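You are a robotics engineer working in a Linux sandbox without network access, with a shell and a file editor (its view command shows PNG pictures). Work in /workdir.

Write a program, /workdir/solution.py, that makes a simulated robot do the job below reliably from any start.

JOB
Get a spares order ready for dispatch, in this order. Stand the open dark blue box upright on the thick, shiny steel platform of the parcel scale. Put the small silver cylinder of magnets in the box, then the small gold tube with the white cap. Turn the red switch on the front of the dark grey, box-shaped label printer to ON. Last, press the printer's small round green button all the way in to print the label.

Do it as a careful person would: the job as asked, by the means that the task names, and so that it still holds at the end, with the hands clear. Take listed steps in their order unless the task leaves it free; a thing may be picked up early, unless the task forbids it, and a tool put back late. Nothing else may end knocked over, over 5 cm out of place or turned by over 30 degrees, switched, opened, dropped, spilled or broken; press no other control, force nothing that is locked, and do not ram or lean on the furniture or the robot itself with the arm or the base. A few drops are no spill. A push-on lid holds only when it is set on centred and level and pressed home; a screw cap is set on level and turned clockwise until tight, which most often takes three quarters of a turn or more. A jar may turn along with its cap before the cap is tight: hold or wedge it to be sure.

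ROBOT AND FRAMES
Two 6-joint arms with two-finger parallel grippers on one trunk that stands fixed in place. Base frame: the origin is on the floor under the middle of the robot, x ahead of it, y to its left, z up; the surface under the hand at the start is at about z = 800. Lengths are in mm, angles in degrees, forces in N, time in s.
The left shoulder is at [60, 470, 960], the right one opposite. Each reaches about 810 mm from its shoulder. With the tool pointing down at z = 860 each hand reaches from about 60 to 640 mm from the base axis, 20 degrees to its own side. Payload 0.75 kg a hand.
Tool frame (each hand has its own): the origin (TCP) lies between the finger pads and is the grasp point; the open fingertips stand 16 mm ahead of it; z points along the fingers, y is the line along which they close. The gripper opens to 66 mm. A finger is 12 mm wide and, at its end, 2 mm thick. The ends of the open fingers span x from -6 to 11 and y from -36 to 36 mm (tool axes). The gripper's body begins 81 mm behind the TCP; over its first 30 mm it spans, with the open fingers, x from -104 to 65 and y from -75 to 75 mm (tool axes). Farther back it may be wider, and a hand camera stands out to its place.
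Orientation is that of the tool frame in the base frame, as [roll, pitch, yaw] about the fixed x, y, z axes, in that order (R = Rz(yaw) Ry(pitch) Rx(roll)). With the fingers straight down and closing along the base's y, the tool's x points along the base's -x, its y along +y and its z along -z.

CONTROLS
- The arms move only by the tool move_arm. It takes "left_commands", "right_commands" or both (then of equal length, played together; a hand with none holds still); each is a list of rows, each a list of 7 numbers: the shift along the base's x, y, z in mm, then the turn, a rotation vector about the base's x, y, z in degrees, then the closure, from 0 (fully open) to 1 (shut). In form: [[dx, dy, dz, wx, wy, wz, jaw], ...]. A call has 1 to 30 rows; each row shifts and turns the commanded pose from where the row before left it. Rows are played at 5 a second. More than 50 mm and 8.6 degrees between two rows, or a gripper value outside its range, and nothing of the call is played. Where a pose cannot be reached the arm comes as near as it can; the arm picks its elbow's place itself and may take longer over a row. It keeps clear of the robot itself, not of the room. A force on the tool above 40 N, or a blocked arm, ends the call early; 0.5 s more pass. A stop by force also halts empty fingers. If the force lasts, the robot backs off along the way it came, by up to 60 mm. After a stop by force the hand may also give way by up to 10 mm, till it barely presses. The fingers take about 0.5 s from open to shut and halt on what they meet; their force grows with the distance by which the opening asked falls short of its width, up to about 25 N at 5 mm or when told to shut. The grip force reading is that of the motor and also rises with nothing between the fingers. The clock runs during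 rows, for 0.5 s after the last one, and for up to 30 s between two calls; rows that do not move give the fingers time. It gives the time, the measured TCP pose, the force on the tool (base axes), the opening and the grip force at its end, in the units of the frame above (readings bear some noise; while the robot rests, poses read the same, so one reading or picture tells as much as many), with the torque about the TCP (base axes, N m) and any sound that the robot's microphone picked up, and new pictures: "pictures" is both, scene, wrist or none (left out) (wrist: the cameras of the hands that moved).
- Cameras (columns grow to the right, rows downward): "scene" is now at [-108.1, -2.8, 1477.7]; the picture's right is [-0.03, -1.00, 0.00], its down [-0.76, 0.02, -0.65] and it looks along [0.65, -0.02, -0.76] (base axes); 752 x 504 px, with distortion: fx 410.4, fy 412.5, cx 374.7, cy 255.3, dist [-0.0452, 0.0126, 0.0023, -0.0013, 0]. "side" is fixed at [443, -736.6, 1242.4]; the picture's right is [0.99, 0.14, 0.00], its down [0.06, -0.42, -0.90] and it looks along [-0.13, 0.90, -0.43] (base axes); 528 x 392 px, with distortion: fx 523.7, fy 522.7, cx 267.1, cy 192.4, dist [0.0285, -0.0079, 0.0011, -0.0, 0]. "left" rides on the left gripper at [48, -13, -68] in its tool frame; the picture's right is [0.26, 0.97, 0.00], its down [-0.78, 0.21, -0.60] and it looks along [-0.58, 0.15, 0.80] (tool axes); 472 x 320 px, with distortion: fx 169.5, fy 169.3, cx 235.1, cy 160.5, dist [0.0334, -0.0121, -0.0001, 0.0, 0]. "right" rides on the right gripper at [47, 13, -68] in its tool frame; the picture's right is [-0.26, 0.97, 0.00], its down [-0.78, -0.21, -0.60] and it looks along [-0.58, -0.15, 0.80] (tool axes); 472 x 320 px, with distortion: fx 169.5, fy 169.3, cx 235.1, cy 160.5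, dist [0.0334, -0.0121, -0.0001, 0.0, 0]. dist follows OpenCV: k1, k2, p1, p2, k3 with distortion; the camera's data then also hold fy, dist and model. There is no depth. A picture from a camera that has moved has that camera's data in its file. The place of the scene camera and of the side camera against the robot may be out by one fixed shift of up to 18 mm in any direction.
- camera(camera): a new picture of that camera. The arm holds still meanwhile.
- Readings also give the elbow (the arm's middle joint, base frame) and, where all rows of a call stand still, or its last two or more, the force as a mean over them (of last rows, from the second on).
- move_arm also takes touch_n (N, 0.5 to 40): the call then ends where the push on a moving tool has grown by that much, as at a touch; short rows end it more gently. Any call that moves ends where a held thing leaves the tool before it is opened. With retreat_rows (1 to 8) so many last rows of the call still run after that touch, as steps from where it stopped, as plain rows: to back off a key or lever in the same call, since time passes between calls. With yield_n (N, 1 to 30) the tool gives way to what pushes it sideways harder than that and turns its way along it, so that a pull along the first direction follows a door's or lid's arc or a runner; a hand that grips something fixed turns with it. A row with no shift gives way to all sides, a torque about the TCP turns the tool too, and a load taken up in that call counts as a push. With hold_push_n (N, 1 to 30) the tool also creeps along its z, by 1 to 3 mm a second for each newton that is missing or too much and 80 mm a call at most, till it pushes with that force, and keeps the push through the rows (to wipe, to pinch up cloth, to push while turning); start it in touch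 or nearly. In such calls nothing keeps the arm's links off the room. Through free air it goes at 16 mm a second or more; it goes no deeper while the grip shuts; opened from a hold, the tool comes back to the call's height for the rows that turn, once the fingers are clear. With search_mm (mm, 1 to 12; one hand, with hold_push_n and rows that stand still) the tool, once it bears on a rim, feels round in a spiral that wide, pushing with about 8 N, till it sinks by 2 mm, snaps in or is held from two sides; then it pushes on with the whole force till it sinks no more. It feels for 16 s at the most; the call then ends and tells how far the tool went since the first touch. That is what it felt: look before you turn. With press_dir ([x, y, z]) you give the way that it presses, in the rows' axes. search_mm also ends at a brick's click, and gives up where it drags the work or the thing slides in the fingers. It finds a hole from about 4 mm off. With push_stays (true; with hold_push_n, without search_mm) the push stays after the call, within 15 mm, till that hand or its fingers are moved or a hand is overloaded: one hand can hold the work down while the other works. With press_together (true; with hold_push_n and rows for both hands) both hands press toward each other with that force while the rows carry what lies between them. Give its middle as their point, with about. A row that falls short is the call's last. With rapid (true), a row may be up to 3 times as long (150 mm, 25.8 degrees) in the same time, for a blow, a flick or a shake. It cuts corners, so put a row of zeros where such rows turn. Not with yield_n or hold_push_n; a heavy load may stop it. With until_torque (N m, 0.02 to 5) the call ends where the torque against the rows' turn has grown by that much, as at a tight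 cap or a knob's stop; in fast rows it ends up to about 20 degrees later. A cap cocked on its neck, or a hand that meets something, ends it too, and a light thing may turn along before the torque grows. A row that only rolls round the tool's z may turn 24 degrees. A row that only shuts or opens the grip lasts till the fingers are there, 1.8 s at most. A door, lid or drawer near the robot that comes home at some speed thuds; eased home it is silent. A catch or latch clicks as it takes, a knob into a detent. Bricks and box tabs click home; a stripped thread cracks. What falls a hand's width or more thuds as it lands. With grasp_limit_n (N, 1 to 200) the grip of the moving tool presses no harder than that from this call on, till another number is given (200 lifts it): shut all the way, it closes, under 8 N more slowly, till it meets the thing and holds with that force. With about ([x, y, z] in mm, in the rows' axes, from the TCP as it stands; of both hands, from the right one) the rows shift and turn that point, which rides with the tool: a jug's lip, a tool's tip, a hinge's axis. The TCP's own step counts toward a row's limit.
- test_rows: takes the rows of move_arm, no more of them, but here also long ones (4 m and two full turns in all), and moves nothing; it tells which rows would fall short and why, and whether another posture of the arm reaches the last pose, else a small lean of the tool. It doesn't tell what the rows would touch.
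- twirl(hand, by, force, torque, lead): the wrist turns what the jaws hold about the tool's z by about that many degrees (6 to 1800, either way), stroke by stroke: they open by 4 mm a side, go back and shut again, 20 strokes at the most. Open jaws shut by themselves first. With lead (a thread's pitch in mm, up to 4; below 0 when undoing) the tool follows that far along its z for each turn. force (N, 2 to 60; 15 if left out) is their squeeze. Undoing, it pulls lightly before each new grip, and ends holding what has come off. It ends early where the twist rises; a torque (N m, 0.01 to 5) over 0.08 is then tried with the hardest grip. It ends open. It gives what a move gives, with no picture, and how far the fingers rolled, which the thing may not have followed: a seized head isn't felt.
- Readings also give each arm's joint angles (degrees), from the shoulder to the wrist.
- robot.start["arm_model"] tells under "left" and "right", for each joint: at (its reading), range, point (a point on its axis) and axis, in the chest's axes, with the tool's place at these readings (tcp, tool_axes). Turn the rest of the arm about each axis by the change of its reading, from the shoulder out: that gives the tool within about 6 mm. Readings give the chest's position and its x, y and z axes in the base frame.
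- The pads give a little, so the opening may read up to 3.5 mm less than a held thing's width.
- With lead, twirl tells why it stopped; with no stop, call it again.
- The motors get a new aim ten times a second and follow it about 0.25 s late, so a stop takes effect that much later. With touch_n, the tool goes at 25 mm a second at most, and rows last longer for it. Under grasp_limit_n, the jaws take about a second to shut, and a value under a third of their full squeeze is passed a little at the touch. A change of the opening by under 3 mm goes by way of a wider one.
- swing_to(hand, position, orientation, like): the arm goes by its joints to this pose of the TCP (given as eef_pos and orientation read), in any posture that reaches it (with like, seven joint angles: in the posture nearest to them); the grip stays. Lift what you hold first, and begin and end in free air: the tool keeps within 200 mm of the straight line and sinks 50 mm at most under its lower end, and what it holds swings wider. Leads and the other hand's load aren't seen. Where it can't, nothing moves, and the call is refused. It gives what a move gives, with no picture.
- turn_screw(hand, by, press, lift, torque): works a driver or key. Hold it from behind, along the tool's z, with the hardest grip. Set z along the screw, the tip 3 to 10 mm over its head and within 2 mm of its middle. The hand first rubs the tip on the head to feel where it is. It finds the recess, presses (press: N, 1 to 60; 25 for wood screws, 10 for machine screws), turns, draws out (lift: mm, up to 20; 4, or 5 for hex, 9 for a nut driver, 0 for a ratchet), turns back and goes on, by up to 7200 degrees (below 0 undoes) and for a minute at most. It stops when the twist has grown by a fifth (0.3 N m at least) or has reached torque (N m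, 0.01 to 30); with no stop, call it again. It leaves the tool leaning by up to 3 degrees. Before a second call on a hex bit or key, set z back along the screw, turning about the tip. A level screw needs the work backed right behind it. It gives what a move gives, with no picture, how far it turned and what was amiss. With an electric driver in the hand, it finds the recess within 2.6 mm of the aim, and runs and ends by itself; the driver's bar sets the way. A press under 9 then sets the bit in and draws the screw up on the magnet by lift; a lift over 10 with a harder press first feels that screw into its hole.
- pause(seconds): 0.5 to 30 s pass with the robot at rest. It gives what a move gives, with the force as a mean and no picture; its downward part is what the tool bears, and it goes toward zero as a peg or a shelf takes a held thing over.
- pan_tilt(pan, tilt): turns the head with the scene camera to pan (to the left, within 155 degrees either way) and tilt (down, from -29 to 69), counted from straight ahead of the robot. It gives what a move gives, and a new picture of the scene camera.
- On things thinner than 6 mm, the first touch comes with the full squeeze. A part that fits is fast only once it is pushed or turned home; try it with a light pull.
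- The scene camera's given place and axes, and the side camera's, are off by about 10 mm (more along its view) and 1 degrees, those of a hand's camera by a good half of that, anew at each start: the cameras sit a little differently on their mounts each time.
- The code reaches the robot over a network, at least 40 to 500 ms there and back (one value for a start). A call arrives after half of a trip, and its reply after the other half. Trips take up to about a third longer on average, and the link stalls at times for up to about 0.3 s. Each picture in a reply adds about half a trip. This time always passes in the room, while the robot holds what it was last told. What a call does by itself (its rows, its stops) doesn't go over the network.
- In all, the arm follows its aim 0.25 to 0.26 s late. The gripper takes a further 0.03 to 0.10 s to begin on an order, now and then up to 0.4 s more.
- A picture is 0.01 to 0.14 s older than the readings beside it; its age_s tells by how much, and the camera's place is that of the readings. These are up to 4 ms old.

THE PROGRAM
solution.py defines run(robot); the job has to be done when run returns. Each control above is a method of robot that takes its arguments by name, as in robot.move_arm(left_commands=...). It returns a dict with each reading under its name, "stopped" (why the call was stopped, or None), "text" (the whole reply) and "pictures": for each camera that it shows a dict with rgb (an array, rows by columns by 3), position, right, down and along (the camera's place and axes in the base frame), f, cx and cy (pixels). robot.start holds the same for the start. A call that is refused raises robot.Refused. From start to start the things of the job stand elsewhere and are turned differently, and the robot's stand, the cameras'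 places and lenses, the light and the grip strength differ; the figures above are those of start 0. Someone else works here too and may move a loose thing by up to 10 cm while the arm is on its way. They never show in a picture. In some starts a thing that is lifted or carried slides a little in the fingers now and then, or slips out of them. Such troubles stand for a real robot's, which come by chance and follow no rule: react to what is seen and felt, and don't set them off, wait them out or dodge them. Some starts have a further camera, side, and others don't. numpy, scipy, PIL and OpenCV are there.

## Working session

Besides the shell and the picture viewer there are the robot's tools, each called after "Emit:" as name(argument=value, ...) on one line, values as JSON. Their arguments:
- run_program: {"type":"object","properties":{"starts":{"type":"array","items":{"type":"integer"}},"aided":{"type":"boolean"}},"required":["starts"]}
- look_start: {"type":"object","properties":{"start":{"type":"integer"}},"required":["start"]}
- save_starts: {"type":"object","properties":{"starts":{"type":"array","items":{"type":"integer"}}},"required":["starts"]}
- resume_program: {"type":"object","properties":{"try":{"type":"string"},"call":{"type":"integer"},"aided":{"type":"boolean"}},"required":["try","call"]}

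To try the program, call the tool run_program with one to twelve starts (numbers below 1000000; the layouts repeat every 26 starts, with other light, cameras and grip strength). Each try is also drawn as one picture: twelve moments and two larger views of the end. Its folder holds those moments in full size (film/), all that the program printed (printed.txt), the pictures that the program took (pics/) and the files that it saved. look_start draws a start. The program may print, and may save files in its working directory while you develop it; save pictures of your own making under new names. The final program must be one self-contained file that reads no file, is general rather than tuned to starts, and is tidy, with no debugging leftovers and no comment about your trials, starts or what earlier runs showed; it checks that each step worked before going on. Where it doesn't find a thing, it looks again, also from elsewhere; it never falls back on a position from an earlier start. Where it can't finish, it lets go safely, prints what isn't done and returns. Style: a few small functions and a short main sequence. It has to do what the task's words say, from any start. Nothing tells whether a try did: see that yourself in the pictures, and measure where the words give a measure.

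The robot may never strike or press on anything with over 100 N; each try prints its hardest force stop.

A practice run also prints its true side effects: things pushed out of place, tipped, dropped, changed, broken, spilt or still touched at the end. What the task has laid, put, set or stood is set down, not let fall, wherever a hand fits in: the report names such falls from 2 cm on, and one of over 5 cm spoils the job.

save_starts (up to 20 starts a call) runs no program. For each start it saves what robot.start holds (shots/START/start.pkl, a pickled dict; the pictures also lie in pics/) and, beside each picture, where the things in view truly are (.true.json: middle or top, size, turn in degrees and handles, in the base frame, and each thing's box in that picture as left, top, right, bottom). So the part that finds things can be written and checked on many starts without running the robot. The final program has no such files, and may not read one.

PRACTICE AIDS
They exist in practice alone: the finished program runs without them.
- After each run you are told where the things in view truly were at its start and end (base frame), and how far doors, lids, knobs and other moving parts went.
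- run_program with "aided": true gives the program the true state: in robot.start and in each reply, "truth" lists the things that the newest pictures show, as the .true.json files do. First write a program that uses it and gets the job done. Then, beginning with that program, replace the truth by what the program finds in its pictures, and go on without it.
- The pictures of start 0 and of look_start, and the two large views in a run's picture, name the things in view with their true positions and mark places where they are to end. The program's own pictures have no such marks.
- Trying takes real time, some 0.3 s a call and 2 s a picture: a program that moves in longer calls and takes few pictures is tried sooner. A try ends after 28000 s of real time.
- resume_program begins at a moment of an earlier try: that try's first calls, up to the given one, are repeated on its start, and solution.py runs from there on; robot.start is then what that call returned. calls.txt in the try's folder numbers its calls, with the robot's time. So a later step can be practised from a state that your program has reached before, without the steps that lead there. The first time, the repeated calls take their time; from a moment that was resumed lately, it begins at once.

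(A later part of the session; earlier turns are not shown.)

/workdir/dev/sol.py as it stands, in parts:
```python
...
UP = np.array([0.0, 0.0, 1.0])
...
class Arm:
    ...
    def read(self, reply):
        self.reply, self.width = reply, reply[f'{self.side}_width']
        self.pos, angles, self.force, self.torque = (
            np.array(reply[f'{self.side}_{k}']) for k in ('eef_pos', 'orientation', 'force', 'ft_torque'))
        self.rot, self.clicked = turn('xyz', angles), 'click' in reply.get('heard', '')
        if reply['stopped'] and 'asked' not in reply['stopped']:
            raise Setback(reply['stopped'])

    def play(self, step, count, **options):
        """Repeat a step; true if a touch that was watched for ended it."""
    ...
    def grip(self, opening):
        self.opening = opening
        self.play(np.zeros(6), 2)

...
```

Emit:
run_program(starts=[208,209,210,211,212,213,214,215,216,217,218,219])

```text
start 208: the program ran to its end; ended at 325 s after 240 calls; force stops 0; side effects: none; picture: runs/025_start208/film.png
truly, at the start (base frame, mm): box base middle [410.0, -60.0, 822.0], turned 131.0 degrees; parcel scale platform top [550.0, 250.0, 859.0], turned -90.0 degrees; magnet stack middle [332.0, -179.0, 820.0], turned 172.0 degrees; eyelet refill tube middle [362.0, 86.0, 825.0], turned -143.0 degrees; label printer power switch middle [587.0, -168.0, 875.0], turned to 0.0 degrees (shut 0.0, open 90.0); label printer print button middle [590.0, -290.0, 860.0], slid to -0.0 (shut 0.0, open 5.0); parcel scale pan middle [550.0, 250.0, 854.0], slid to 1.2 (shut -2.0, open 10.0); parcel scale middle [578.0, 250.0, 1000.0], turned -90.0 degrees; label printer lid middle [705.0, -220.0, 918.0], turned to -0.0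 degrees (shut 0.0, open 100.0); parcel scale tare button middle [705.0, 150.0, 1159.0], slid to -0.0 (shut 0.0, open 5.0)
truly, at the end (base frame, mm): box base middle [515.0, 245.0, 883.0], turned 90.0 degrees; parcel scale platform top [550.0, 250.0, 859.0], turned -90.0 degrees; magnet stack middle [519.0, 215.0, 883.0], turned 136.0 degrees; eyelet refill tube middle [515.0, 276.0, 888.0], turned 133.0 degrees; label printer power switch middle [587.0, -168.0, 875.0], turned to 90.0 degrees (shut 0.0, open 90.0); label printer print button middle [590.0, -290.0, 860.0], slid to -0.0 (shut 0.0, open 5.0); parcel scale pan middle [550.0, 250.0, 854.0], slid to 1.4 (shut -2.0, open 10.0); sample carton middle [430.0, 720.0, 875.0], turned -88.0 degrees; parcel scale middle [578.0, 250.0, 1000.0], turned -90.0 degrees; dispatch bench labels drawer middle [441.0, 400.0, 681.0], slid to 0.0 (shut 0.0, open 328.0); parcel scale power switch middle [702.0, 340.0, 1149.0], turned to 0.0 degrees (shut 0.0, open 90.0)
truly, parts that move: label printer power switch turns from 0 (shut) to 90 (open) degrees: 0 at the start, 0 to 90 on the way, 90 at the end; label printer print button slides from 0 (shut) to 5 (open) mm: -0 at the start, -0 to 5 on the way, -0 at the end; parcel scale pan slides from -2 (shut) to 10 (open) mm: 1.2 at the start, 1.2 to 3 on the way, 1.4 at the end; label printer lid turns from 0 (shut) to 100 (open) degrees: -0 at the start, -0 to -0 on the way, -0 at the end; parcel scale tare button slides from 0 (shut) to 5 (open) mm: -0 at the start, -0 to -0 on the way, -0 at the end; dispatch bench labels drawer slides from 0 (shut) to 328 (open) mm: 0 at the start, 0 to 0 on the way, 0 at the end; parcel scale power switch turns from 0 (shut) to 90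 (open) degrees: 0 at the start, 0 to 0 on the way, 0 at the end; code scanner power switch turns from 0 (shut) to 90 (open) degrees: 0 at the start, 0 to 0 on the way, 0 at the end
Setback: the box moved
The order is packed, the printer is on and its button was pressed all the way in.

start 209: the program ran to its end; ended at 275 s after 181 calls; force stops 0; side effects: none; picture: runs/025_start209/film.png
truly, at the start (base frame, mm): box base middle [530.0, 31.0, 822.0], turned 27.0 degrees; parcel scale platform top [550.0, 300.0, 859.0], turned -90.0 degrees; magnet stack middle [372.0, 13.0, 820.0], turned 20.0 degrees; eyelet refill tube middle [348.0, 127.0, 825.0], turned 120.0 degrees; label printer power switch middle [587.0, -118.0, 875.0], turned to 0.0 degrees (shut 0.0, open 90.0); label printer print button middle [590.0, -240.0, 860.0], slid to -0.0 (shut 0.0, open 5.0); parcel scale pan middle [550.0, 300.0, 854.0], slid to 1.2 (shut -2.0, open 10.0); parcel scale middle [578.0, 300.0, 1000.0], turned -90.0 degrees; parcel scale tare button middle [705.0, 200.0, 1159.0], slid to -0.0 (shut 0.0, open 5.0)
truly, at the end (base frame, mm): box base middle [517.0, 294.0, 883.0], turned 95.0 degrees; parcel scale platform top [550.0, 300.0, 859.0], turned -90.0 degrees; magnet stack middle [520.0, 263.0, 883.0], turned -25.0 degrees; eyelet refill tube middle [519.0, 330.0, 888.0], turned 31.0 degrees; label printer power switch middle [587.0, -118.0, 875.0], turned to 78.5 degrees (shut 0.0, open 90.0); label printer print button middle [590.0, -240.0, 860.0], slid to -0.0 (shut 0.0, open 5.0); parcel scale pan middle [550.0, 300.0, 854.0], slid to 1.4 (shut -2.0, open 10.0); parcel scale middle [578.0, 300.0, 1000.0], turned -90.0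 degrees; dispatch bench labels drawer middle [441.0, 450.0, 681.0], slid to 0.0 (shut 0.0, open 328.0); sample carton middle [430.0, 770.0, 875.0], turned -88.0 degrees; parcel scale power switch middle [702.0, 390.0, 1149.0], turned to 0.0 degrees (shut 0.0, open 90.0)
truly, parts that move: label printer power switch turns from 0 (shut) to 90 (open) degrees: 0 at the start, 0 to 90 on the way, 78.5 at the end; label printer print button slides from 0 (shut) to 5 (open) mm: -0 at the start, -0 to 5 on the way, -0 at the end; parcel scale pan slides from -2 (shut) to 10 (open) mm: 1.2 at the start, 1.2 to 3.1 on the way, 1.4 at the end; parcel scale tare button slides from 0 (shut) to 5 (open) mm: -0 at the start, -0 to -0 on the way, -0 at the end; dispatch bench labels drawer slides from 0 (shut) to 328 (open) mm: 0 at the start, 0 to 0 on the way, 0 at the end; parcel scale power switch turns from 0 (shut) to 90 (open) degrees: 0 at the start, 0 to 0 on the way, 0 at the end; label printer lid turns from 0 (shut) to 100 (open) degrees: -0 at the start, -0 to -0 on the way, -0 at the end; code scanner power switch turns from 0 (shut) to 90 (open) degrees: 0 at the start, 0 to 0 on the way, 0 at the end
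The order is packed, the printer is on and its button was pressed all the way in.

start 210: the program ran to its end; ended at 293 s after 232 calls; force stops 0; side effects: none; picture: runs/025_start210/film.png
truly, at the start (base frame, mm): box base middle [392.0, -75.0, 822.0], turned 81.0 degrees; parcel scale platform top [500.0, 250.0, 859.0], turned -90.0 degrees; magnet stack middle [349.0, -205.0, 820.0], turned -30.0 degrees; eyelet refill tube middle [313.0, 194.0, 825.0], turned 12.0 degrees; label printer power switch middle [537.0, -168.0, 875.0], turned to 0.0 degrees (shut 0.0, open 90.0); label printer print button middle [540.0, -290.0, 860.0], slid to -0.0 (shut 0.0, open 5.0); parcel scale pan middle [500.0, 250.0, 854.0], slid to 1.2 (shut -2.0, open 10.0); parcel scale middle [528.0, 250.0, 1000.0], turned -90.0 degrees; parcel scale tare button middle [655.0, 150.0, 1159.0], slid to -0.0 (shut 0.0, open 5.0); label printer lid middle [655.0, -220.0, 918.0], turned to -0.0 degrees (shut 0.0, open 100.0)
truly, at the end (base frame, mm): box base middle [460.0, 249.0, 883.0], turned 87.0 degrees; parcel scale platform top [500.0, 250.0, 859.0], turned -90.0 degrees; magnet stack middle [465.0, 217.0, 883.0], turned -22.0 degrees; eyelet refill tube middle [462.0, 276.0, 888.0], turned -78.0 degrees; label printer power switch middle [537.0, -168.0, 875.0], turned to 90.0 degrees (shut 0.0, open 90.0); label printer print button middle [540.0, -290.0, 860.0], slid to -0.0 (shut 0.0, open 5.0); parcel scale pan middle [500.0, 250.0, 854.0], slid to 1.4 (shut -2.0, open 10.0); parcel scale middle [528.0, 250.0, 1000.0], turned -90.0 degrees; sample carton middle [380.0, 720.0, 875.0], turned -88.0 degrees; parcel scale power switch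 middle [652.0, 340.0, 1149.0], turned to 0.0 degrees (shut 0.0, open 90.0); dispatch bench labels drawer middle [391.0, 400.0, 681.0], slid to 0.0 (shut 0.0, open 328.0); label printer lid middle [655.0, -220.0, 918.0], turned to -0.0 degrees (shut 0.0, open 100.0)
truly, parts that move: label printer power switch turns from 0 (shut) to 90 (open) degrees: 0 at the start, 0 to 90 on the way, 90 at the end; label printer print button slides from 0 (shut) to 5 (open) mm: -0 at the start, -0 to 5 on the way, -0 at the end; parcel scale pan slides from -2 (shut) to 10 (open) mm: 1.2 at the start, 1.2 to 3 on the way, 1.4 at the end; parcel scale tare button slides from 0 (shut) to 5 (open) mm: -0 at the start, -0 to -0 on the way, -0 at the end; label printer lid turns from 0 (shut) to 100 (open) degrees: -0 at the start, -0 to -0 on the way, -0 at the end; parcel scale power switch turns from 0 (shut) to 90 (open) degrees: 0 at the start, 0 to 0 on the way, 0 at the end; dispatch bench labels drawer slides from 0 (shut) to 328 (open) mm: 0 at the start, 0 to 0 on the way, 0 at the end; code scanner power switch turns from 0 (shut) to 90 (open) degrees: 0 at the start, 0 to 0 on the way, 0 at the end
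The order is packed, the printer is on and its button was pressed all the way in.

start 211: the program ran to its end; ended at 341 s after 219 calls; force stops 0; side effects: none; picture: runs/025_start211/film.png
truly, at the start (base frame, mm): box base middle [374.0, -34.0, 822.0], turned -16.0 degrees; parcel scale platform top [550.0, 250.0, 859.0], turned -90.0 degrees; magnet stack middle [347.0, -174.0, 820.0], turned 95.0 degrees; eyelet refill tube middle [290.0, 129.0, 825.0], turned -141.0 degrees; label printer power switch middle [587.0, -168.0, 875.0], turned to 0.0 degrees (shut 0.0, open 90.0); label printer print button middle [590.0, -290.0, 860.0], slid to -0.0 (shut 0.0, open 5.0); parcel scale pan middle [550.0, 250.0, 854.0], slid to 1.2 (shut -2.0, open 10.0); parcel scale middle [578.0, 250.0, 1000.0], turned -90.0 degrees; parcel scale tare button middle [705.0, 150.0, 1159.0], slid to -0.0 (shut 0.0, open 5.0); label printer lid middle [705.0, -220.0, 918.0], turned to -0.0 degrees (shut 0.0, open 100.0)
truly, at the end (base frame, mm): box base middle [511.0, 248.0, 883.0], turned -85.0 degrees; parcel scale platform top [550.0, 250.0, 859.0], turned -90.0 degrees; magnet stack middle [509.0, 211.0, 883.0], turned 51.0 degrees; eyelet refill tube middle [507.0, 273.0, 888.0], turned 171.0 degrees; label printer power switch middle [587.0, -168.0, 875.0], turned to 89.9 degrees (shut 0.0, open 90.0); label printer print button middle [590.0, -290.0, 860.0], slid to -0.0 (shut 0.0, open 5.0); sample carton middle [430.0, 720.0, 875.0], turned -88.0 degrees; parcel scale pan middle [550.0, 250.0, 854.0], slid to 1.4 (shut -2.0, open 10.0); parcel scale middle [578.0, 250.0, 1000.0], turned -90.0 degrees; dispatch bench labels drawer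 middle [441.0, 400.0, 681.0], slid to 0.0 (shut 0.0, open 328.0); parcel scale power switch middle [702.0, 340.0, 1149.0], turned to 0.0 degrees (shut 0.0, open 90.0)
truly, parts that move: label printer power switch turns from 0 (shut) to 90 (open) degrees: 0 at the start, 0 to 90 on the way, 89.9 at the end; label printer print button slides from 0 (shut) to 5 (open) mm: -0 at the start, -0 to 5 on the way, -0 at the end; parcel scale pan slides from -2 (shut) to 10 (open) mm: 1.2 at the start, 1.2 to 3.1 on the way, 1.4 at the end; parcel scale tare button slides from 0 (shut) to 5 (open) mm: -0 at the start, -0 to -0 on the way, -0 at the end; label printer lid turns from 0 (shut) to 100 (open) degrees: -0 at the start, -0 to -0 on the way, -0 at the end; dispatch bench labels drawer slides from 0 (shut) to 328 (open) mm: 0 at the start, 0 to 0 on the way, 0 at the end; parcel scale power switch turns from 0 (shut) to 90 (open) degrees: 0 at the start, 0 to 0 on the way, 0 at the end; code scanner power switch turns from 0 (shut) to 90 (open) degrees: 0 at the start, 0 to 0 on the way, 0 at the end
The order is packed, the printer is on and its button was pressed all the way in.

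start 212: the program ran to its end; ended at 275 s after 224 calls; force stops 0; side effects: none; picture: runs/025_start212/film.png
truly, at the start (base frame, mm): box base middle [278.0, -144.0, 822.0], turned 94.0 degrees; parcel scale platform top [500.0, 200.0, 859.0], turned -90.0 degrees; magnet stack middle [371.0, -175.0, 820.0], turned -114.0 degrees; eyelet refill tube middle [236.0, 135.0, 825.0], turned -8.0 degrees; label printer power switch middle [537.0, -218.0, 875.0], turned to 0.0 degrees (shut 0.0, open 90.0); label printer print button middle [540.0, -340.0, 860.0], slid to -0.0 (shut 0.0, open 5.0); parcel scale pan middle [500.0, 200.0, 854.0], slid to 1.2 (shut -2.0, open 10.0); parcel scale middle [528.0, 200.0, 1000.0], turned -90.0 degrees; parcel scale tare button middle [655.0, 100.0, 1159.0], slid to -0.0 (shut 0.0, open 5.0); label printer lid middle [655.0, -270.0, 918.0], turned to -0.0 degrees (shut 0.0, open 100.0); parcel scale power switch middle [652.0, 290.0, 1149.0], turned to 0.0 degrees (shut 0.0, open 90.0)
truly, at the end (base frame, mm): box base middle [467.0, 197.0, 883.0], turned 85.0 degrees; parcel scale platform top [500.0, 200.0, 859.0], turned -90.0 degrees; magnet stack middle [468.0, 162.0, 883.0], turned -140.0 degrees; eyelet refill tube middle [470.0, 223.0, 888.0], turned -40.0 degrees; label printer power switch middle [537.0, -218.0, 875.0], turned to 90.0 degrees (shut 0.0, open 90.0); label printer print button middle [540.0, -340.0, 860.0], slid to -0.0 (shut 0.0, open 5.0); sample carton middle [380.0, 670.0, 875.0], turned -88.0 degrees; parcel scale pan middle [500.0, 200.0, 854.0], slid to 1.4 (shut -2.0, open 10.0); parcel scale middle [528.0, 200.0, 1000.0], turned -90.0 degrees; parcel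 scale power switch middle [652.0, 290.0, 1149.0], turned to 0.0 degrees (shut 0.0, open 90.0); dispatch bench labels drawer middle [391.0, 350.0, 681.0], slid to 0.0 (shut 0.0, open 328.0); label printer lid middle [655.0, -270.0, 918.0], turned to -0.0 degrees (shut 0.0, open 100.0)
truly, parts that move: label printer power switch turns from 0 (shut) to 90 (open) degrees: 0 at the start, 0 to 90 on the way, 90 at the end; label printer print button slides from 0 (shut) to 5 (open) mm: -0 at the start, -0 to 5 on the way, -0 at the end; parcel scale pan slides from -2 (shut) to 10 (open) mm: 1.2 at the start, 1.2 to 3.2 on the way, 1.4 at the end; parcel scale tare button slides from 0 (shut) to 5 (open) mm: -0 at the start, -0 to -0 on the way, -0 at the end; label printer lid turns from 0 (shut) to 100 (open) degrees: -0 at the start, -0 to -0 on the way, -0 at the end; parcel scale power switch turns from 0 (shut) to 90 (open) degrees: 0 at the start, 0 to 0 on the way, 0 at the end; dispatch bench labels drawer slides from 0 (shut) to 328 (open) mm: 0 at the start, 0 to 0 on the way, 0 at the end; code scanner power switch turns from 0 (shut) to 90 (open) degrees: 0 at the start, 0 to 0 on the way, 0 at the end
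The order is packed, the printer is on and its button was pressed all the way in.

start 213: the program ran to its end; ended at 430 s after 292 calls; force stops 0; side effects: none; picture: runs/025_start213/film.png
truly, at the start (base frame, mm): box base middle [484.0, -105.0, 822.0], turned -37.0 degrees; parcel scale platform top [550.0, 200.0, 859.0], turned -90.0 degrees; magnet stack middle [307.0, -342.0, 820.0], turned -40.0 degrees; eyelet refill tube middle [348.0, 22.0, 825.0], turned 3.0 degrees; label printer power switch middle [587.0, -218.0, 875.0], turned to 0.0 degrees (shut 0.0, open 90.0); label printer print button middle [590.0, -340.0, 860.0], slid to -0.0 (shut 0.0, open 5.0); sample carton middle [430.0, 670.0, 875.0], turned -88.0 degrees; sample carton middle [750.0, 670.0, 875.0], turned -92.0 degrees; label printer lid middle [705.0, -270.0, 918.0], turned to -0.0 degrees (shut 0.0, open 100.0); dispatch bench labels drawer middle [441.0, 350.0, 681.0], slid to 0.0 (shut 0.0, open 328.0)
truly, at the end (base frame, mm): box base middle [503.0, 215.0, 883.0], turned 90.0 degrees; parcel scale platform top [550.0, 200.0, 859.0], turned -90.0 degrees; magnet stack middle [497.0, 180.0, 883.0], turned -87.0 degrees; eyelet refill tube middle [500.0, 245.0, 888.0], turned -103.0 degrees; label printer power switch middle [587.0, -218.0, 875.0], turned to 90.0 degrees (shut 0.0, open 90.0); label printer print button middle [590.0, -340.0, 860.0], slid to -0.0 (shut 0.0, open 5.0); sample carton middle [430.0, 670.0, 875.0], turned -88.0 degrees; parcel scale pan middle [550.0, 200.0, 854.0], slid to 1.4 (shut -2.0, open 10.0); dispatch bench labels drawer middle [441.0, 350.0, 681.0], slid to 0.0 (shut 0.0, open 328.0); parcel scale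 middle [577.0, 200.0, 1000.0], turned -90.0 degrees; parcel scale power switch middle [702.0, 290.0, 1149.0], turned to 0.0 degrees (shut 0.0, open 90.0)
truly, parts that move: label printer power switch turns from 0 (shut) to 90 (open) degrees: 0 at the start, 0 to 90 on the way, 90 at the end; label printer print button slides from 0 (shut) to 5 (open) mm: -0 at the start, -0 to 5 on the way, -0 at the end; label printer lid turns from 0 (shut) to 100 (open) degrees: -0 at the start, -0 to -0 on the way, -0 at the end; dispatch bench labels drawer slides from 0 (shut) to 328 (open) mm: 0 at the start, 0 to 0 on the way, 0 at the end; parcel scale pan slides from -2 (shut) to 10 (open) mm: 1.2 at the start, 1.2 to 2.6 on the way, 1.4 at the end; parcel scale power switch turns from 0 (shut) to 90 (open) degrees: 0 at the start, 0 to 0 on the way, 0 at the end; parcel scale tare button slides from 0 (shut) to 5 (open) mm: -0 at the start, -0 to -0 on the way, -0 at the end; code scanner power switch turns from 0 (shut) to 90 (open) degrees: 0 at the start, 0 to 0 on the way, 0 at the end
The order is packed, the printer is on and its button was pressed all the way in.

start 214: the program ran to its end; ended at 331 s after 221 calls; force stops 0; side effects: none; picture: runs/025_start214/film.png
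truly, at the start (base frame, mm): box base middle [375.0, -63.0, 822.0], turned -1.0 degrees; parcel scale platform top [500.0, 250.0, 859.0], turned -90.0 degrees; magnet stack middle [238.0, -201.0, 820.0], turned -171.0 degrees; eyelet refill tube middle [315.0, 41.0, 825.0], turned -172.0 degrees; label printer power switch middle [537.0, -168.0, 875.0], turned to 0.0 degrees (shut 0.0, open 90.0); label printer print button middle [540.0, -290.0, 860.0], slid to -0.0 (shut 0.0, open 5.0); parcel scale pan middle [500.0, 250.0, 854.0], slid to 1.2 (shut -2.0, open 10.0); parcel scale middle [528.0, 250.0, 1000.0], turned -90.0 degrees; parcel scale tare button middle [655.0, 150.0, 1159.0], slid to -0.0 (shut 0.0, open 5.0); label printer lid middle [655.0, -220.0, 918.0], turned to -0.0 degrees (shut 0.0, open 100.0); parcel scale power switch middle [652.0, 340.0, 1149.0], turned to 0.0 degrees (shut 0.0, open 90.0)
truly, at the end (base frame, mm): box base middle [463.0, 244.0, 883.0], turned 99.0 degrees; parcel scale platform top [500.0, 250.0, 859.0], turned -90.0 degrees; magnet stack middle [466.0, 213.0, 883.0], turned 162.0 degrees; eyelet refill tube middle [464.0, 272.0, 888.0], turned -155.0 degrees; label printer power switch middle [537.0, -168.0, 875.0], turned to 87.7 degrees (shut 0.0, open 90.0); label printer print button middle [540.0, -290.0, 860.0], slid to -0.0 (shut 0.0, open 5.0); parcel scale pan middle [500.0, 250.0, 854.0], slid to 1.4 (shut -2.0, open 10.0); parcel scale middle [528.0, 250.0, 1000.0], turned -90.0 degrees; sample carton middle [380.0, 720.0, 875.0], turned -88.0 degrees; parcel scale power switch middle [652.0, 340.0, 1149.0], turned to 0.0 degrees (shut 0.0, open 90.0); dispatch bench labels drawer middle [391.0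, 400.0, 681.0], slid to 0.0 (shut 0.0, open 328.0); label printer lid middle [655.0, -220.0, 918.0], turned to -0.0 degrees (shut 0.0, open 100.0)
truly, parts that move: label printer power switch turns from 0 (shut) to 90 (open) degrees: 0 at the start, 0 to 90 on the way, 87.7 at the end; label printer print button slides from 0 (shut) to 5 (open) mm: -0 at the start, -0 to 5 on the way, -0 at the end; parcel scale pan slides from -2 (shut) to 10 (open) mm: 1.2 at the start, 1.2 to 3.5 on the way, 1.4 at the end; parcel scale tare button slides from 0 (shut) to 5 (open) mm: -0 at the start, -0 to -0 on the way, -0 at the end; label printer lid turns from 0 (shut) to 100 (open) degrees: -0 at the start, -0 to -0 on the way, -0 at the end; parcel scale power switch turns from 0 (shut) to 90 (open) degrees: 0 at the start, 0 to 0 on the way, 0 at the end; dispatch bench labels drawer slides from 0 (shut) to 328 (open) mm: 0 at the start, 0 to 0 on the way, 0 at the end; code scanner power switch turns from 0 (shut) to 90 (open) degrees: 0 at the start, 0 to 0 on the way, 0 at the end
The order is packed, the printer is on and its button was pressed all the way in.

start 215: the program ran to its end; ended at 346 s after 249 calls; force stops 0; side effects: none; picture: runs/025_start215/film.png
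truly, at the start (base frame, mm): box base middle [438.0, -131.0, 822.0], turned -84.0 degrees; parcel scale platform top [550.0, 200.0, 859.0], turned -90.0 degrees; magnet stack middle [300.0, -286.0, 820.0], turned 173.0 degrees; eyelet refill tube middle [320.0, 218.0, 825.0], turned 0.0 degrees; label printer power switch middle [587.0, -218.0, 875.0], turned to 0.0 degrees (shut 0.0, open 90.0); label printer print button middle [590.0, -340.0, 860.0], slid to -0.0 (shut 0.0, open 5.0); parcel scale pan middle [550.0, 200.0, 854.0], slid to 1.2 (shut -2.0, open 10.0); parcel scale middle [578.0, 200.0, 1000.0], turned -90.0 degrees; parcel scale tare button middle [705.0, 100.0, 1159.0], slid to -0.0 (shut 0.0, open 5.0); parcel scale power switch middle [702.0, 290.0, 1149.0], turned to 0.0 degrees (shut 0.0, open 90.0)
truly, at the end (base frame, mm): box base middle [505.0, 222.0, 883.0], turned 88.0 degrees; parcel scale platform top [550.0, 200.0, 859.0], turned -90.0 degrees; magnet stack middle [507.0, 191.0, 883.0], turned 126.0 degrees; eyelet refill tube middle [507.0, 252.0, 888.0], turned -47.0 degrees; label printer power switch middle [587.0, -218.0, 875.0], turned to 90.0 degrees (shut 0.0, open 90.0); label printer print button middle [590.0, -340.0, 860.0], slid to -0.0 (shut 0.0, open 5.0); sample carton middle [430.0, 670.0, 875.0], turned -88.0 degrees; parcel scale pan middle [550.0, 200.0, 854.0], slid to 1.4 (shut -2.0, open 10.0); dispatch bench labels drawer middle [441.0, 350.0, 681.0], slid to 0.0 (shut 0.0, open 328.0); parcel scale middle [578.0, 200.0, 1000.0], turned -90.0 degrees; parcel scale power switch middle [702.0, 290.0, 1149.0], turned to 0.0 degrees (shut 0.0, open 90.0)
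truly, parts that move: label printer power switch turns from 0 (shut) to 90 (open) degrees: 0 at the start, 0 to 90 on the way, 90 at the end; label printer print button slides from 0 (shut) to 5 (open) mm: -0 at the start, -0 to 5 on the way, -0 at the end; parcel scale pan slides from -2 (shut) to 10 (open) mm: 1.2 at the start, 1.2 to 3.1 on the way, 1.4 at the end; parcel scale tare button slides from 0 (shut) to 5 (open) mm: -0 at the start, -0 to -0 on the way, -0 at the end; parcel scale power switch turns from 0 (shut) to 90 (open) degrees: 0 at the start, 0 to 0 on the way, 0 at the end; dispatch bench labels drawer slides from 0 (shut) to 328 (open) mm: 0 at the start, 0 to 0 on the way, 0 at the end; label printer lid turns from 0 (shut) to 100 (open) degrees: -0 at the start, -0 to -0 on the way, -0 at the end; code scanner power switch turns from 0 (shut) to 90 (open) degrees: 0 at the start, 0 to 0 on the way, 0 at the end
The order is packed, the printer is on and its button was pressed all the way in.

start 216: the program ran to its end; ended at 306 s after 243 calls; force stops 0; side effects: none; picture: runs/025_start216/film.png
truly, at the start (base frame, mm): box base middle [478.0, -47.0, 822.0], turned -32.0 degrees; parcel scale platform top [550.0, 250.0, 859.0], turned -90.0 degrees; magnet stack middle [292.0, -84.0, 820.0], turned -116.0 degrees; eyelet refill tube middle [340.0, 153.0, 825.0], turned -110.0 degrees; label printer power switch middle [587.0, -168.0, 875.0], turned to 0.0 degrees (shut 0.0, open 90.0); label printer print button middle [590.0, -290.0, 860.0], slid to -0.0 (shut 0.0, open 5.0); parcel scale pan middle [550.0, 250.0, 854.0], slid to 1.2 (shut -2.0, open 10.0); parcel scale middle [578.0, 250.0, 1000.0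], turned -90.0 degrees; parcel scale tare button middle [705.0, 150.0, 1159.0], slid to -0.0 (shut 0.0, open 5.0)
truly, at the end (base frame, mm): box base middle [519.0, 251.0, 883.0], turned -87.0 degrees; parcel scale platform top [550.0, 250.0, 859.0], turned -90.0 degrees; magnet stack middle [513.0, 224.0, 872.0], turned -177.0 degrees; eyelet refill tube middle [518.0, 282.0, 888.0], turned 177.0 degrees; label printer power switch middle [587.0, -168.0, 875.0], turned to 90.0 degrees (shut 0.0, open 90.0); label printer print button middle [590.0, -290.0, 860.0], slid to -0.0 (shut 0.0, open 5.0); sample carton middle [430.0, 720.0, 875.0], turned -88.0 degrees; parcel scale pan middle [550.0, 250.0, 854.0], slid to 1.4 (shut -2.0, open 10.0); parcel scale middle [578.0, 250.0, 1000.0], turned -90.0 degrees; dispatch bench labels drawer middle [441.0, 400.0, 681.0], slid to 0.0 (shut 0.0, open 328.0); parcel scale power switch middle [702.0, 340.0, 1149.0], turned to 0.0 degrees (shut 0.0, open 90.0)
truly, parts that move: label printer power switch turns from 0 (shut) to 90 (open) degrees: 0 at the start, 0 to 90 on the way, 90 at the end; label printer print button slides from 0 (shut) to 5 (open) mm: -0 at the start, -0 to 5 on the way, -0 at the end; parcel scale pan slides from -2 (shut) to 10 (open) mm: 1.2 at the start, 1.2 to 3.2 on the way, 1.4 at the end; parcel scale tare button slides from 0 (shut) to 5 (open) mm: -0 at the start, -0 to -0 on the way, -0 at the end; dispatch bench labels drawer slides from 0 (shut) to 328 (open) mm: 0 at the start, 0 to 0 on the way, 0 at the end; parcel scale power switch turns from 0 (shut) to 90 (open) degrees: 0 at the start, 0 to 0 on the way, 0 at the end; label printer lid turns from 0 (shut) to 100 (open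) degrees: -0 at the start, -0 to -0 on the way, -0 at the end; code scanner power switch turns from 0 (shut) to 90 (open) degrees: 0 at the start, 0 to 0 on the way, 0 at the end
Setback: stopped in row 10 (left hand): the held thing left the tool; the commanded pose is now the measured one
The order is packed, the printer is on and its button was pressed all the way in.

start 217: the program ran to its end; ended at 263 s after 217 calls; force stops 0; side effects: none; picture: runs/025_start217/film.png
truly, at the start (base frame, mm): box base middle [340.0, -12.0, 822.0], turned -153.0 degrees; parcel scale platform top [550.0, 250.0, 859.0], turned -90.0 degrees; magnet stack middle [343.0, -224.0, 820.0], turned -134.0 degrees; eyelet refill tube middle [329.0, 182.0, 825.0], turned -76.0 degrees; label printer power switch middle [587.0, -168.0, 875.0], turned to 0.0 degrees (shut 0.0, open 90.0); label printer print button middle [590.0, -290.0, 860.0], slid to -0.0 (shut 0.0, open 5.0); parcel scale pan middle [550.0, 250.0, 854.0], slid to 1.2 (shut -2.0, open 10.0); parcel scale middle [578.0, 250.0, 1000.0], turned -90.0 degrees; parcel scale tare button middle [705.0, 150.0, 1159.0], slid to -0.0 (shut 0.0, open 5.0)
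truly, at the end (base frame, mm): box base middle [516.0, 248.0, 883.0], turned 90.0 degrees; parcel scale platform top [550.0, 250.0, 859.0], turned -90.0 degrees; magnet stack middle [518.0, 214.0, 883.0], turned -164.0 degrees; eyelet refill tube middle [519.0, 274.0, 888.0], turned -135.0 degrees; label printer power switch middle [587.0, -168.0, 875.0], turned to 90.0 degrees (shut 0.0, open 90.0); label printer print button middle [590.0, -290.0, 860.0], slid to -0.0 (shut 0.0, open 5.0); sample carton middle [430.0, 720.0, 875.0], turned -88.0 degrees; parcel scale pan middle [550.0, 250.0, 854.0], slid to 1.4 (shut -2.0, open 10.0); parcel scale middle [578.0, 250.0, 1000.0], turned -90.0 degrees; dispatch bench labels drawer middle [441.0, 400.0, 681.0], slid to 0.0 (shut 0.0, open 328.0); parcel scale power switch middle [702.0, 340.0, 1149.0], turned to 0.0 degrees (shut 0.0, open 90.0)
truly, parts that move: label printer power switch turns from 0 (shut) to 90 (open) degrees: 0 at the start, 0 to 90 on the way, 90 at the end; label printer print button slides from 0 (shut) to 5 (open) mm: -0 at the start, -0 to 5 on the way, -0 at the end; parcel scale pan slides from -2 (shut) to 10 (open) mm: 1.2 at the start, 1.2 to 3.2 on the way, 1.4 at the end; parcel scale tare button slides from 0 (shut) to 5 (open) mm: -0 at the start, -0 to -0 on the way, -0 at the end; dispatch bench labels drawer slides from 0 (shut) to 328 (open) mm: 0 at the start, 0 to 0 on the way, 0 at the end; parcel scale power switch turns from 0 (shut) to 90 (open) degrees: 0 at the start, 0 to 0 on the way, 0 at the end; label printer lid turns from 0 (shut) to 100 (open) degrees: -0 at the start, -0 to -0 on the way, -0 at the end; code scanner power switch turns from 0 (shut) to 90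 (open) degrees: 0 at the start, 0 to 0 on the way, 0 at the end
The order is packed, the printer is on and its button was pressed all the way in.

start 218: the program ran to its end; ended at 298 s after 224 calls; force stops 0; side effects: none; picture: runs/025_start218/film.png
truly, at the start (base frame, mm): box base middle [333.0, -16.0, 822.0], turned -79.0 degrees; parcel scale platform top [550.0, 250.0, 859.0], turned -90.0 degrees; magnet stack middle [465.0, -65.0, 820.0], turned 170.0 degrees; eyelet refill tube middle [346.0, 180.0, 825.0], turned 53.0 degrees; label printer power switch middle [587.0, -168.0, 875.0], turned to 0.0 degrees (shut 0.0, open 90.0); label printer print button middle [590.0, -290.0, 860.0], slid to -0.0 (shut 0.0, open 5.0); parcel scale pan middle [550.0, 250.0, 854.0], slid to 1.2 (shut -2.0, open 10.0); label printer lid middle [705.0, -220.0, 918.0], turned to -0.0 degrees (shut 0.0, open 100.0); parcel scale middle [578.0, 250.0, 1000.0], turned -90.0 degrees; parcel scale tare button middle [705.0, 150.0, 1159.0], slid to -0.0 (shut 0.0, open 5.0)
truly, at the end (base frame, mm): box base middle [528.0, 264.0, 883.0], turned -88.0 degrees; parcel scale platform top [550.0, 250.0, 859.0], turned -90.0 degrees; magnet stack middle [531.0, 233.0, 883.0], turned 131.0 degrees; eyelet refill tube middle [529.0, 295.0, 888.0], turned -40.0 degrees; label printer power switch middle [587.0, -168.0, 875.0], turned to 84.7 degrees (shut 0.0, open 90.0); label printer print button middle [590.0, -290.0, 860.0], slid to -0.0 (shut 0.0, open 5.0); parcel scale pan middle [550.0, 250.0, 854.0], slid to 1.4 (shut -2.0, open 10.0); sample carton middle [430.0, 720.0, 875.0], turned -88.0 degrees; parcel scale middle [578.0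, 250.0, 1000.0], turned -90.0 degrees; dispatch bench labels drawer middle [441.0, 400.0, 681.0], slid to 0.0 (shut 0.0, open 328.0); parcel scale power switch middle [702.0, 340.0, 1149.0], turned to 0.0 degrees (shut 0.0, open 90.0)
truly, parts that move: label printer power switch turns from 0 (shut) to 90 (open) degrees: 0 at the start, 0 to 90 on the way, 84.7 at the end; label printer print button slides from 0 (shut) to 5 (open) mm: -0 at the start, -0 to 5 on the way, -0 at the end; parcel scale pan slides from -2 (shut) to 10 (open) mm: 1.2 at the start, 1.2 to 3.1 on the way, 1.4 at the end; label printer lid turns from 0 (shut) to 100 (open) degrees: -0 at the start, -0 to -0 on the way, -0 at the end; parcel scale tare button slides from 0 (shut) to 5 (open) mm: -0 at the start, -0 to -0 on the way, -0 at the end; dispatch bench labels drawer slides from 0 (shut) to 328 (open) mm: 0 at the start, 0 to 0 on the way, 0 at the end; parcel scale power switch turns from 0 (shut) to 90 (open) degrees: 0 at the start, 0 to 0 on the way, 0 at the end; code scanner power switch turns from 0 (shut) to 90 (open) degrees: 0 at the start, 0 to 0 on the way, 0 at the end
The order is packed, the printer is on and its button was pressed all the way in.

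start 219: the program ran to its end; ended at 311 s after 236 calls; force stops 0; side effects: none; picture: runs/025_start219/film.png
truly, at the start (base frame, mm): box base middle [394.0, -117.0, 822.0], turned 90.0 degrees; parcel scale platform top [500.0, 200.0, 859.0], turned -90.0 degrees; magnet stack middle [308.0, -117.0, 820.0], turned 64.0 degrees; eyelet refill tube middle [254.0, 40.0, 825.0], turned 60.0 degrees; label printer power switch middle [537.0, -218.0, 875.0], turned to 0.0 degrees (shut 0.0, open 90.0); label printer print button middle [540.0, -340.0, 860.0], slid to -0.0 (shut 0.0, open 5.0); parcel scale pan middle [500.0, 200.0, 854.0], slid to 1.2 (shut -2.0, open 10.0); parcel scale middle [528.0, 200.0, 1000.0], turned -90.0 degrees; parcel scale tare button middle [655.0, 100.0, 1159.0], slid to -0.0 (shut 0.0, open 5.0); parcel scale power switch middle [652.0, 290.0, 1149.0], turned to 0.0 degrees (shut 0.0, open 90.0); label printer lid middle [655.0, -270.0, 918.0], turned to -0.0 degrees (shut 0.0, open 100.0)
truly, at the end (base frame, mm): box base middle [479.0, 191.0, 883.0], turned 93.0 degrees; parcel scale platform top [500.0, 200.0, 859.0], turned -90.0 degrees; magnet stack middle [483.0, 164.0, 883.0], turned 52.0 degrees; eyelet refill tube middle [483.0, 220.0, 888.0], turned 28.0 degrees; label printer power switch middle [537.0, -218.0, 875.0], turned to 90.0 degrees (shut 0.0, open 90.0); label printer print button middle [540.0, -340.0, 860.0], slid to -0.0 (shut 0.0, open 5.0); sample carton middle [380.0, 670.0, 875.0], turned -88.0 degrees; parcel scale pan middle [500.0, 200.0, 854.0], slid to 1.4 (shut -2.0, open 10.0); parcel scale middle [528.0, 200.0, 1000.0], turned -90.0 degrees; parcel scale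 power switch middle [652.0, 290.0, 1149.0], turned to 0.0 degrees (shut 0.0, open 90.0); dispatch bench labels drawer middle [391.0, 350.0, 681.0], slid to 0.0 (shut 0.0, open 328.0); label printer lid middle [655.0, -270.0, 918.0], turned to -0.0 degrees (shut 0.0, open 100.0)
truly, parts that move: label printer power switch turns from 0 (shut) to 90 (open) degrees: 0 at the start, 0 to 90 on the way, 90 at the end; label printer print button slides from 0 (shut) to 5 (open) mm: -0 at the start, -0 to 5 on the way, -0 at the end; parcel scale pan slides from -2 (shut) to 10 (open) mm: 1.2 at the start, 1.2 to 3.3 on the way, 1.4 at the end; parcel scale tare button slides from 0 (shut) to 5 (open) mm: -0 at the start, -0 to -0 on the way, -0 at the end; parcel scale power switch turns from 0 (shut) to 90 (open) degrees: 0 at the start, 0 to 0 on the way, 0 at the end; label printer lid turns from 0 (shut) to 100 (open) degrees: -0 at the start, -0 to -0 on the way, -0 at the end; dispatch bench labels drawer slides from 0 (shut) to 328 (open) mm: 0 at the start, 0 to 0 on the way, 0 at the end; code scanner power switch turns from 0 (shut) to 90 (open) degrees: 0 at the start, 0 to 0 on the way, 0 at the end
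The order is packed, the printer is on and its button was pressed all the way in.
```

```bash
cd /workdir/dev; for r in 209 218 214 208; do echo == $r; sed -n '/swing/,/find_button/p' ../runs/025_start$r/out.txt | grep "pointer_angle" | sed 's/.*->//' | tr '\n' ' '; echo;  sed -n '/swing/,/find_button/p' ../runs/025_start$r/out.txt | sed -n '/grip right 0/,/grip right 66/p' | sed 's/right//; s/-> \(None\|False\) |//; s/  */ /g' | cut -c1-170; done; for d in ../runs/0{18,19,20,25}_*; do echo -n "$(grep pointer_angle $d/out.txt | tail -1 | sed 's/.*->//')"; done
```

```text
== 209
 -49.15   -46.51   -48.36   39.93  
[151] grip 0 [564.2 -89.7 888.4] F[-18.2 -18.1 5.9] w12.5
[152] play [ 0. 0. 0. 4.5 -0. -1.2] 16 [567. -96.3 890.4] F[-22.4 -25.9 10.7] w12.3 T[-16. 9. 87.] R[123.5 62.3 117.7] j[79.0, -52.1, -29.9] []
[153] play [ 0. 0. 0. 2.9 -0. -0.8] 1 [567.1 -96.5 890.2] F[-20.1 -18.7 10.1] w12.5 T[-10. 27. 76.] R[120.2 59.4 113.9] j[79.1, -52.2, -26.5] []
[154] play [ 0. 0. 0. 2.9 -0. -0.8] 1 [567.2 -96.8 890. ] F[-22.9 -24.8 10.3] w12.7 T[-10. 20. 83.] R[117.7 56.7 110.8] j[79.1, -52.3, -23.4] []
[155] play [ 0. 0. 0. 2.9 -0. -0.8] 1 [567.1 -97.1 889.6] F[-16.7 -18.5 9. ] w12.9 T[-6. 18. 75.] R[115.6 53.9 108.2] j[79.2, -52.4, -20.2] []
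[156] play [ 0. 0. 0. 2.9 -0. -0.8] 1 [567.2 -97.3 889.4] F[-20.1 -18.5 7.6] w13.0 T[-36. -57. 22.] R[114.4 51.8 106.6] j[79.3, -52.4, -18.0] []
[157] play [ 0. 0. 0. 2.9 -0. -0.8] 1 [567.3 -97.5 889.1] F[-19.2 -19.2 8.6] w13.2 T[-16. -10. 67.] R[112.7 48.3 104.3] j[79.3, -52.4, -14.2] []
[158] play [ 0. 0. 0. 2.9 -0. -0.8] 1 [567.2 -97.8 889. ] F[-22.6 -24.4 9.2] w13.4 T[-14. -20. 59.] R[111.7 45.7 102.7] j[79.5, -52.4, -11.6] []
[159] play [ 0. 0. 0. 2.9 -0. -0.8] 1 [567.3 -98. 888.7] F[-17.8 -15.2 8.9] w13.5 T[-11. -24. 29.] R[110.6 42.8 101.1] j[79.5, -52.4, -8.4] click []
[160] play [ 0. 0. 0. 2.9 -0. -0.8] 1 [567.3 -98. 888.7] F[-18.9 -21.8 9.9] w13.6 T[-55. 5. 73.] R[110.3 41.8 100.5] j[79.6, -52.5, -7.3] []
[161] grip 33.60 [564.3 -90.9 884.9] F[-10.5 -12.2 4.2] w33.5
[163] move [496.9 -88.6 903.7] R[110.3 39.1 101.2] {'step': 12} [496.3 -88.6 904.5] F[10.8 15. -9.2] w33.5
[164] grip 66 [496.1 -89.3 904.3] F[ 9.2 12.3 -9.1] w65.6
== 218
 -45.40   -47.36   -47.41   42.17  
[193] grip 0 [ 568.7 -147.6 882.8] F[-10.4 -9.4 6.2] w11.8
[194] play [ 0. 0. 0. 4.2 0.1 -1.1] 16 [ 570.4 -152. 883.9] F[-12.6 -12.3 6.9] w11.8 T[-17. -9. 51.] R[123.5 61.6 119.5] j[67.2, -48.7, -18.0] []
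[195] play [ 0. 0. 0. 2.9 0. -0.8] 1 [ 570.4 -152.2 883.8] F[-14. -13.2 7.6] w11.8 T[-13. -4. 54.] R[121.1 59.2 116.5] j[67.4, -48.7, -15.4] []
[196] play [ 0. 0. 0. 2.9 0. -0.8] 1 [ 570.4 -152.4 883.8] F[-12.5 -11.8 6.5] w12.0 T[-18. -17. 39.] R[118.7 56.5 113.6] j[67.6, -48.7, -12.4] []
[197] play [ 0. 0. 0. 2.9 0. -0.8] 1 [ 570.6 -152.6 883.4] F[-13. -12.6 7.4] w12.3 T[-16. -1. 59.] R[116.6 53.8 111. ] j[67.7, -48.9, -9.4] []
[198] play [ 0. 0. 0. 2.9 0. -0.8] 1 [ 570.6 -152.7 883.3] F[-14.4 -15.1 7.8] w12.3 T[-21. -32. 37.] R[115. 50.9 108.7] j[68.1, -48.9, -6.5] []
[199] play [ 0. 0. 0. 2.9 0. -0.8] 1 [ 570.8 -152.9 883. ] F[-13.3 -12. 8.8] w12.6 T[ -8. -10. 57.] R[113.5 47.9 106.6] j[68.1, -48.9, -3.2] []
[200] play [ 0. 0. 0. 2.9 0. -0.8] 1 [ 570.8 -153. 882.9] F[-14. -11.6 6.6] w12.6 T[-23. -42. 25.] R[112.4 45.4 105.1] j[68.2, -48.8, -0.6] []
[201] play [ 0. 0. 0. 2.9 0. -0.8] 1 [ 570.8 -153.1 882.9] F[-13.7 -11.2 7.3] w12.9 T[-31. -39. 21.] R[111.5 42.8 103.7] j[68.3, -48.8, 2.1] click []
[202] play [ 0. 0. 0. 2.9 0. -0.8] 1 [ 570.8 -153. 882.7] F[-13. -8.1 7.9] w13.2 T[-52. -37. -3.] R[111. 41.1 102.9] j[68.3, -48.8, 3.9] []
[203] grip 33.20 [ 569.8 -151.3 880.1] F[-9. -8.3 4.4] w32.5
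[205] move [ 502.5 -150.2 899.2] R[110.4 38.4 102.1] {'step': 12} [ 502. -149.1 899.5] F[ 9.8 10.6 -8.7] w33.0
[206] grip 66 [ 501.4 -149.4 900.7] F[ 8. 10.6 -9.6] w66.1
== 214
 -46.56   -45.32   -45.87   42.96  
[190] grip 0 [ 511.2 -164.3 889.8] F[-9.3 -8.5 3.1] w13.2
[191] play [ 0. 0. 0. 4.3 0.1 -1.2] 16 [ 513.2 -168.3 890.4] F[-11.4 -13.1 6.8] w10.9 T[-12. 6. 78.] R[126.3 63.2 123.1] j[65.9, -53.2, -13.8] []
[192] play [ 0. 0. 0. 2.9 0.1 -0.8] 1 [ 513.2 -168.5 890.3] F[-10.5 -8.5 4.4] w11.2 T[-27. -49. 39.] R[123.2 60.7 119.5] j[66.1, -53.2, -11.0] []
[193] play [ 0. 0. 0. 2.9 0.1 -0.8] 1 [ 513.3 -168.6 890.2] F[-9.8 -9. 3.7] w11.6 T[-26. -37. 53.] R[120.5 58. 116.3] j[66.1, -53.1, -7.8] []
[194] play [ 0. 0. 0. 2.9 0.1 -0.8] 1 [ 513.4 -168.8 890.2] F[-10.4 -8.4 4.9] w11.6 T[-27. -43. 45.] R[118.4 55.5 113.7] j[66.2, -53.1, -5.1] []
[195] play [ 0. 0. 0. 2.9 0.1 -0.8] 1 [ 513.3 -168.8 890. ] F[-12.7 -11.3 5.1] w11.9 T[-24. -47. 44.] R[116.7 53. 111.5] j[66.3, -53.1, -2.3] []
[196] play [ 0. 0. 0. 2.9 0.1 -0.8] 1 [ 513.3 -169. 889.9] F[-13. -11.2 4.2] w11.9 T[-23. -51. 48.] R[115.1 50.2 109.3] j[66.5, -53.1, 0.7] []
[197] play [ 0. 0. 0. 2.9 0.1 -0.8] 1 [ 513.3 -169.2 889.7] F[-10.7 -9.2 3.9] w12.2 T[-23. -60. 49.] R[113.8 47.4 107.4] j[66.6, -53.0, 3.7] []
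[198] play [ 0. 0. 0. 2.9 0.1 -0.8] 1 [ 513.3 -169.3 889.6] F[-13.7 -16.4 7.3] w12.5 T[-14. 15. 101.] R[112.6 44.5 105.6] j[66.8, -53.0, 6.7] click []
[199] play [ 0. 0. 0. 2.9 0.1 -0.8] 1 [ 513.3 -169.3 889.5] F[-8. -6. 6.7] w12.5 T[-60. 2. 49.] R[111.9 42.7 104.6] j[66.7, -53.0, 8.7] []
[200] grip 32.50 [ 512.5 -167.4 888.7] F[-7. -8.2 3.5] w32.7
[202] move [ 445.2 -167. 907.9] R[111.1 40.5 103.7] {'step': 12} [ 443.9 -166.2 908.9] F[ 9.9 11.1 -9.4] w32.7
[203] grip 66 [ 443.6 -166.5 909.3] F[ 8.9 11. -9.7] w65.7
== 208
 -45.45   -46.82   -46.86   47.31  
[212] grip 0 [ 573.9 -149.7 874.5] F[-3.1 0.2 -1.4] w11.3
[213] play [ 0. 0. 0. 4.3 0.1 -1.1] 16 [ 575.1 -154.2 876.5] F[ -9.2 -12.5 -0.6] w12.0 T[-11. 8. 65.] R[129.3 64.5 125.1] j[67.8, -48.5, -22.4] []
[214] play [ 0. 0. 0. 2.9 0.1 -0.8] 1 [ 575.1 -154.3 876.5] F[ -9.2 -13.3 -0.5] w12.0 T[-13. -1. 65.] R[126.1 62.2 121.3] j[68.3, -48.5, -19.9] []
[215] play [ 0. 0. 0. 2.9 0.1 -0.8] 1 [ 575.2 -154.5 876.5] F[ -8. -12.2 -0.6] w12.2 T[-12. 12. 76.] R[123.3 59.7 117.8] j[68.7, -48.5, -17.2] []
[216] play [ 0. 0. 0. 2.9 0.1 -0.8] 1 [ 575.2 -154.7 876.5] F[ -7.8 -13.8 0.1] w12.4 T[-11. -5. 75.] R[120.9 57. 114.7] j[69.3, -48.5, -14.6] []
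[217] play [ 0. 0. 0. 2.9 0.1 -0.8] 1 [ 575.2 -155.1 876.3] F[ -5.9 -11.8 -0.3] w12.6 T[-6. 30. 85.] R[118.6 54.2 111.8] j[69.4, -48.5, -11.4] []
[218] play [ 0. 0. 0. 2.9 0.1 -0.8] 1 [ 575.2 -155.3 876.1] F[-5. -8.4 -0.1] w12.6 T[-27. -30. 38.] R[117. 51.6 109.6] j[69.6, -48.5, -8.6] []
[219] play [ 0. 0. 0. 2.9 0.1 -0.8] 1 [ 575.2 -155.4 876. ] F[-6.4 -8. 1. ] w12.8 T[-24. -28. 36.] R[115.5 49. 107.5] j[69.7, -48.5, -5.8] click []
[220] play [ 0. 0. 0. 2.9 0.1 -0.8] 1 [ 575.3 -155.5 876. ] F[-5.5 -8. 0.1] w12.8 T[-59. -13. 46.] R[114.9 47.8 106.7] j[69.8, -48.5, -4.6] []
[221] grip 32.80 [ 573.7 -149.5 878.6] F[-3.8 -5. -3.2] w32.8
[222] move [ 506.5 -147.5 898. ] R[113.4 45.7 105.5] {'step': 12} [ 509.6 -144.5 899.2] F[10.6 10.4 -8.6] w32.8
[223] grip 66 [ 508.8 -145.1 899.7] F[ 9.2 10.5 -7.8] w65.7
 44.23  44.39  45.17  47.54  44.39  42.58  44.52  44.06  44.53  42.80  42.71  44.84  45.58  46.42  43.52  45.56  47.06  46.18  40.84  45.46  48.32  45.36  42.58  44.11  47.31  39.93  45.28  43.24  46.44  44.79  42.96  49.26  45.43  42.63  42.17  45.89 
```

```bash
cd /workdir/dev; cat > exp2.py <<'E'

def run(robot):
    arm = Arm.__new__(Arm); arm.robot, arm.side, arm.opening = robot, 'right', 0
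    def say(s):
        r = robot.camera(camera='right')
        print(s, [t['now'] for t in r['truth'] if t['name'] == 'label printer power switch'], arm.pos.round(1), arm.width)
    arm.read(robot.start); say('held')
    arm.grip(33.6); say('open')
    arm.grip(33.6); say('wait')
    for k in range(5):
        arm.play(np.r_[arm.rot.apply(-UP) * 7, 0, 0, 0], 1); say('back')
    robot.pause(seconds=15); say('later')
E
cat sol.py exp2.py > ../solution.py
```

```text
(no output)
```

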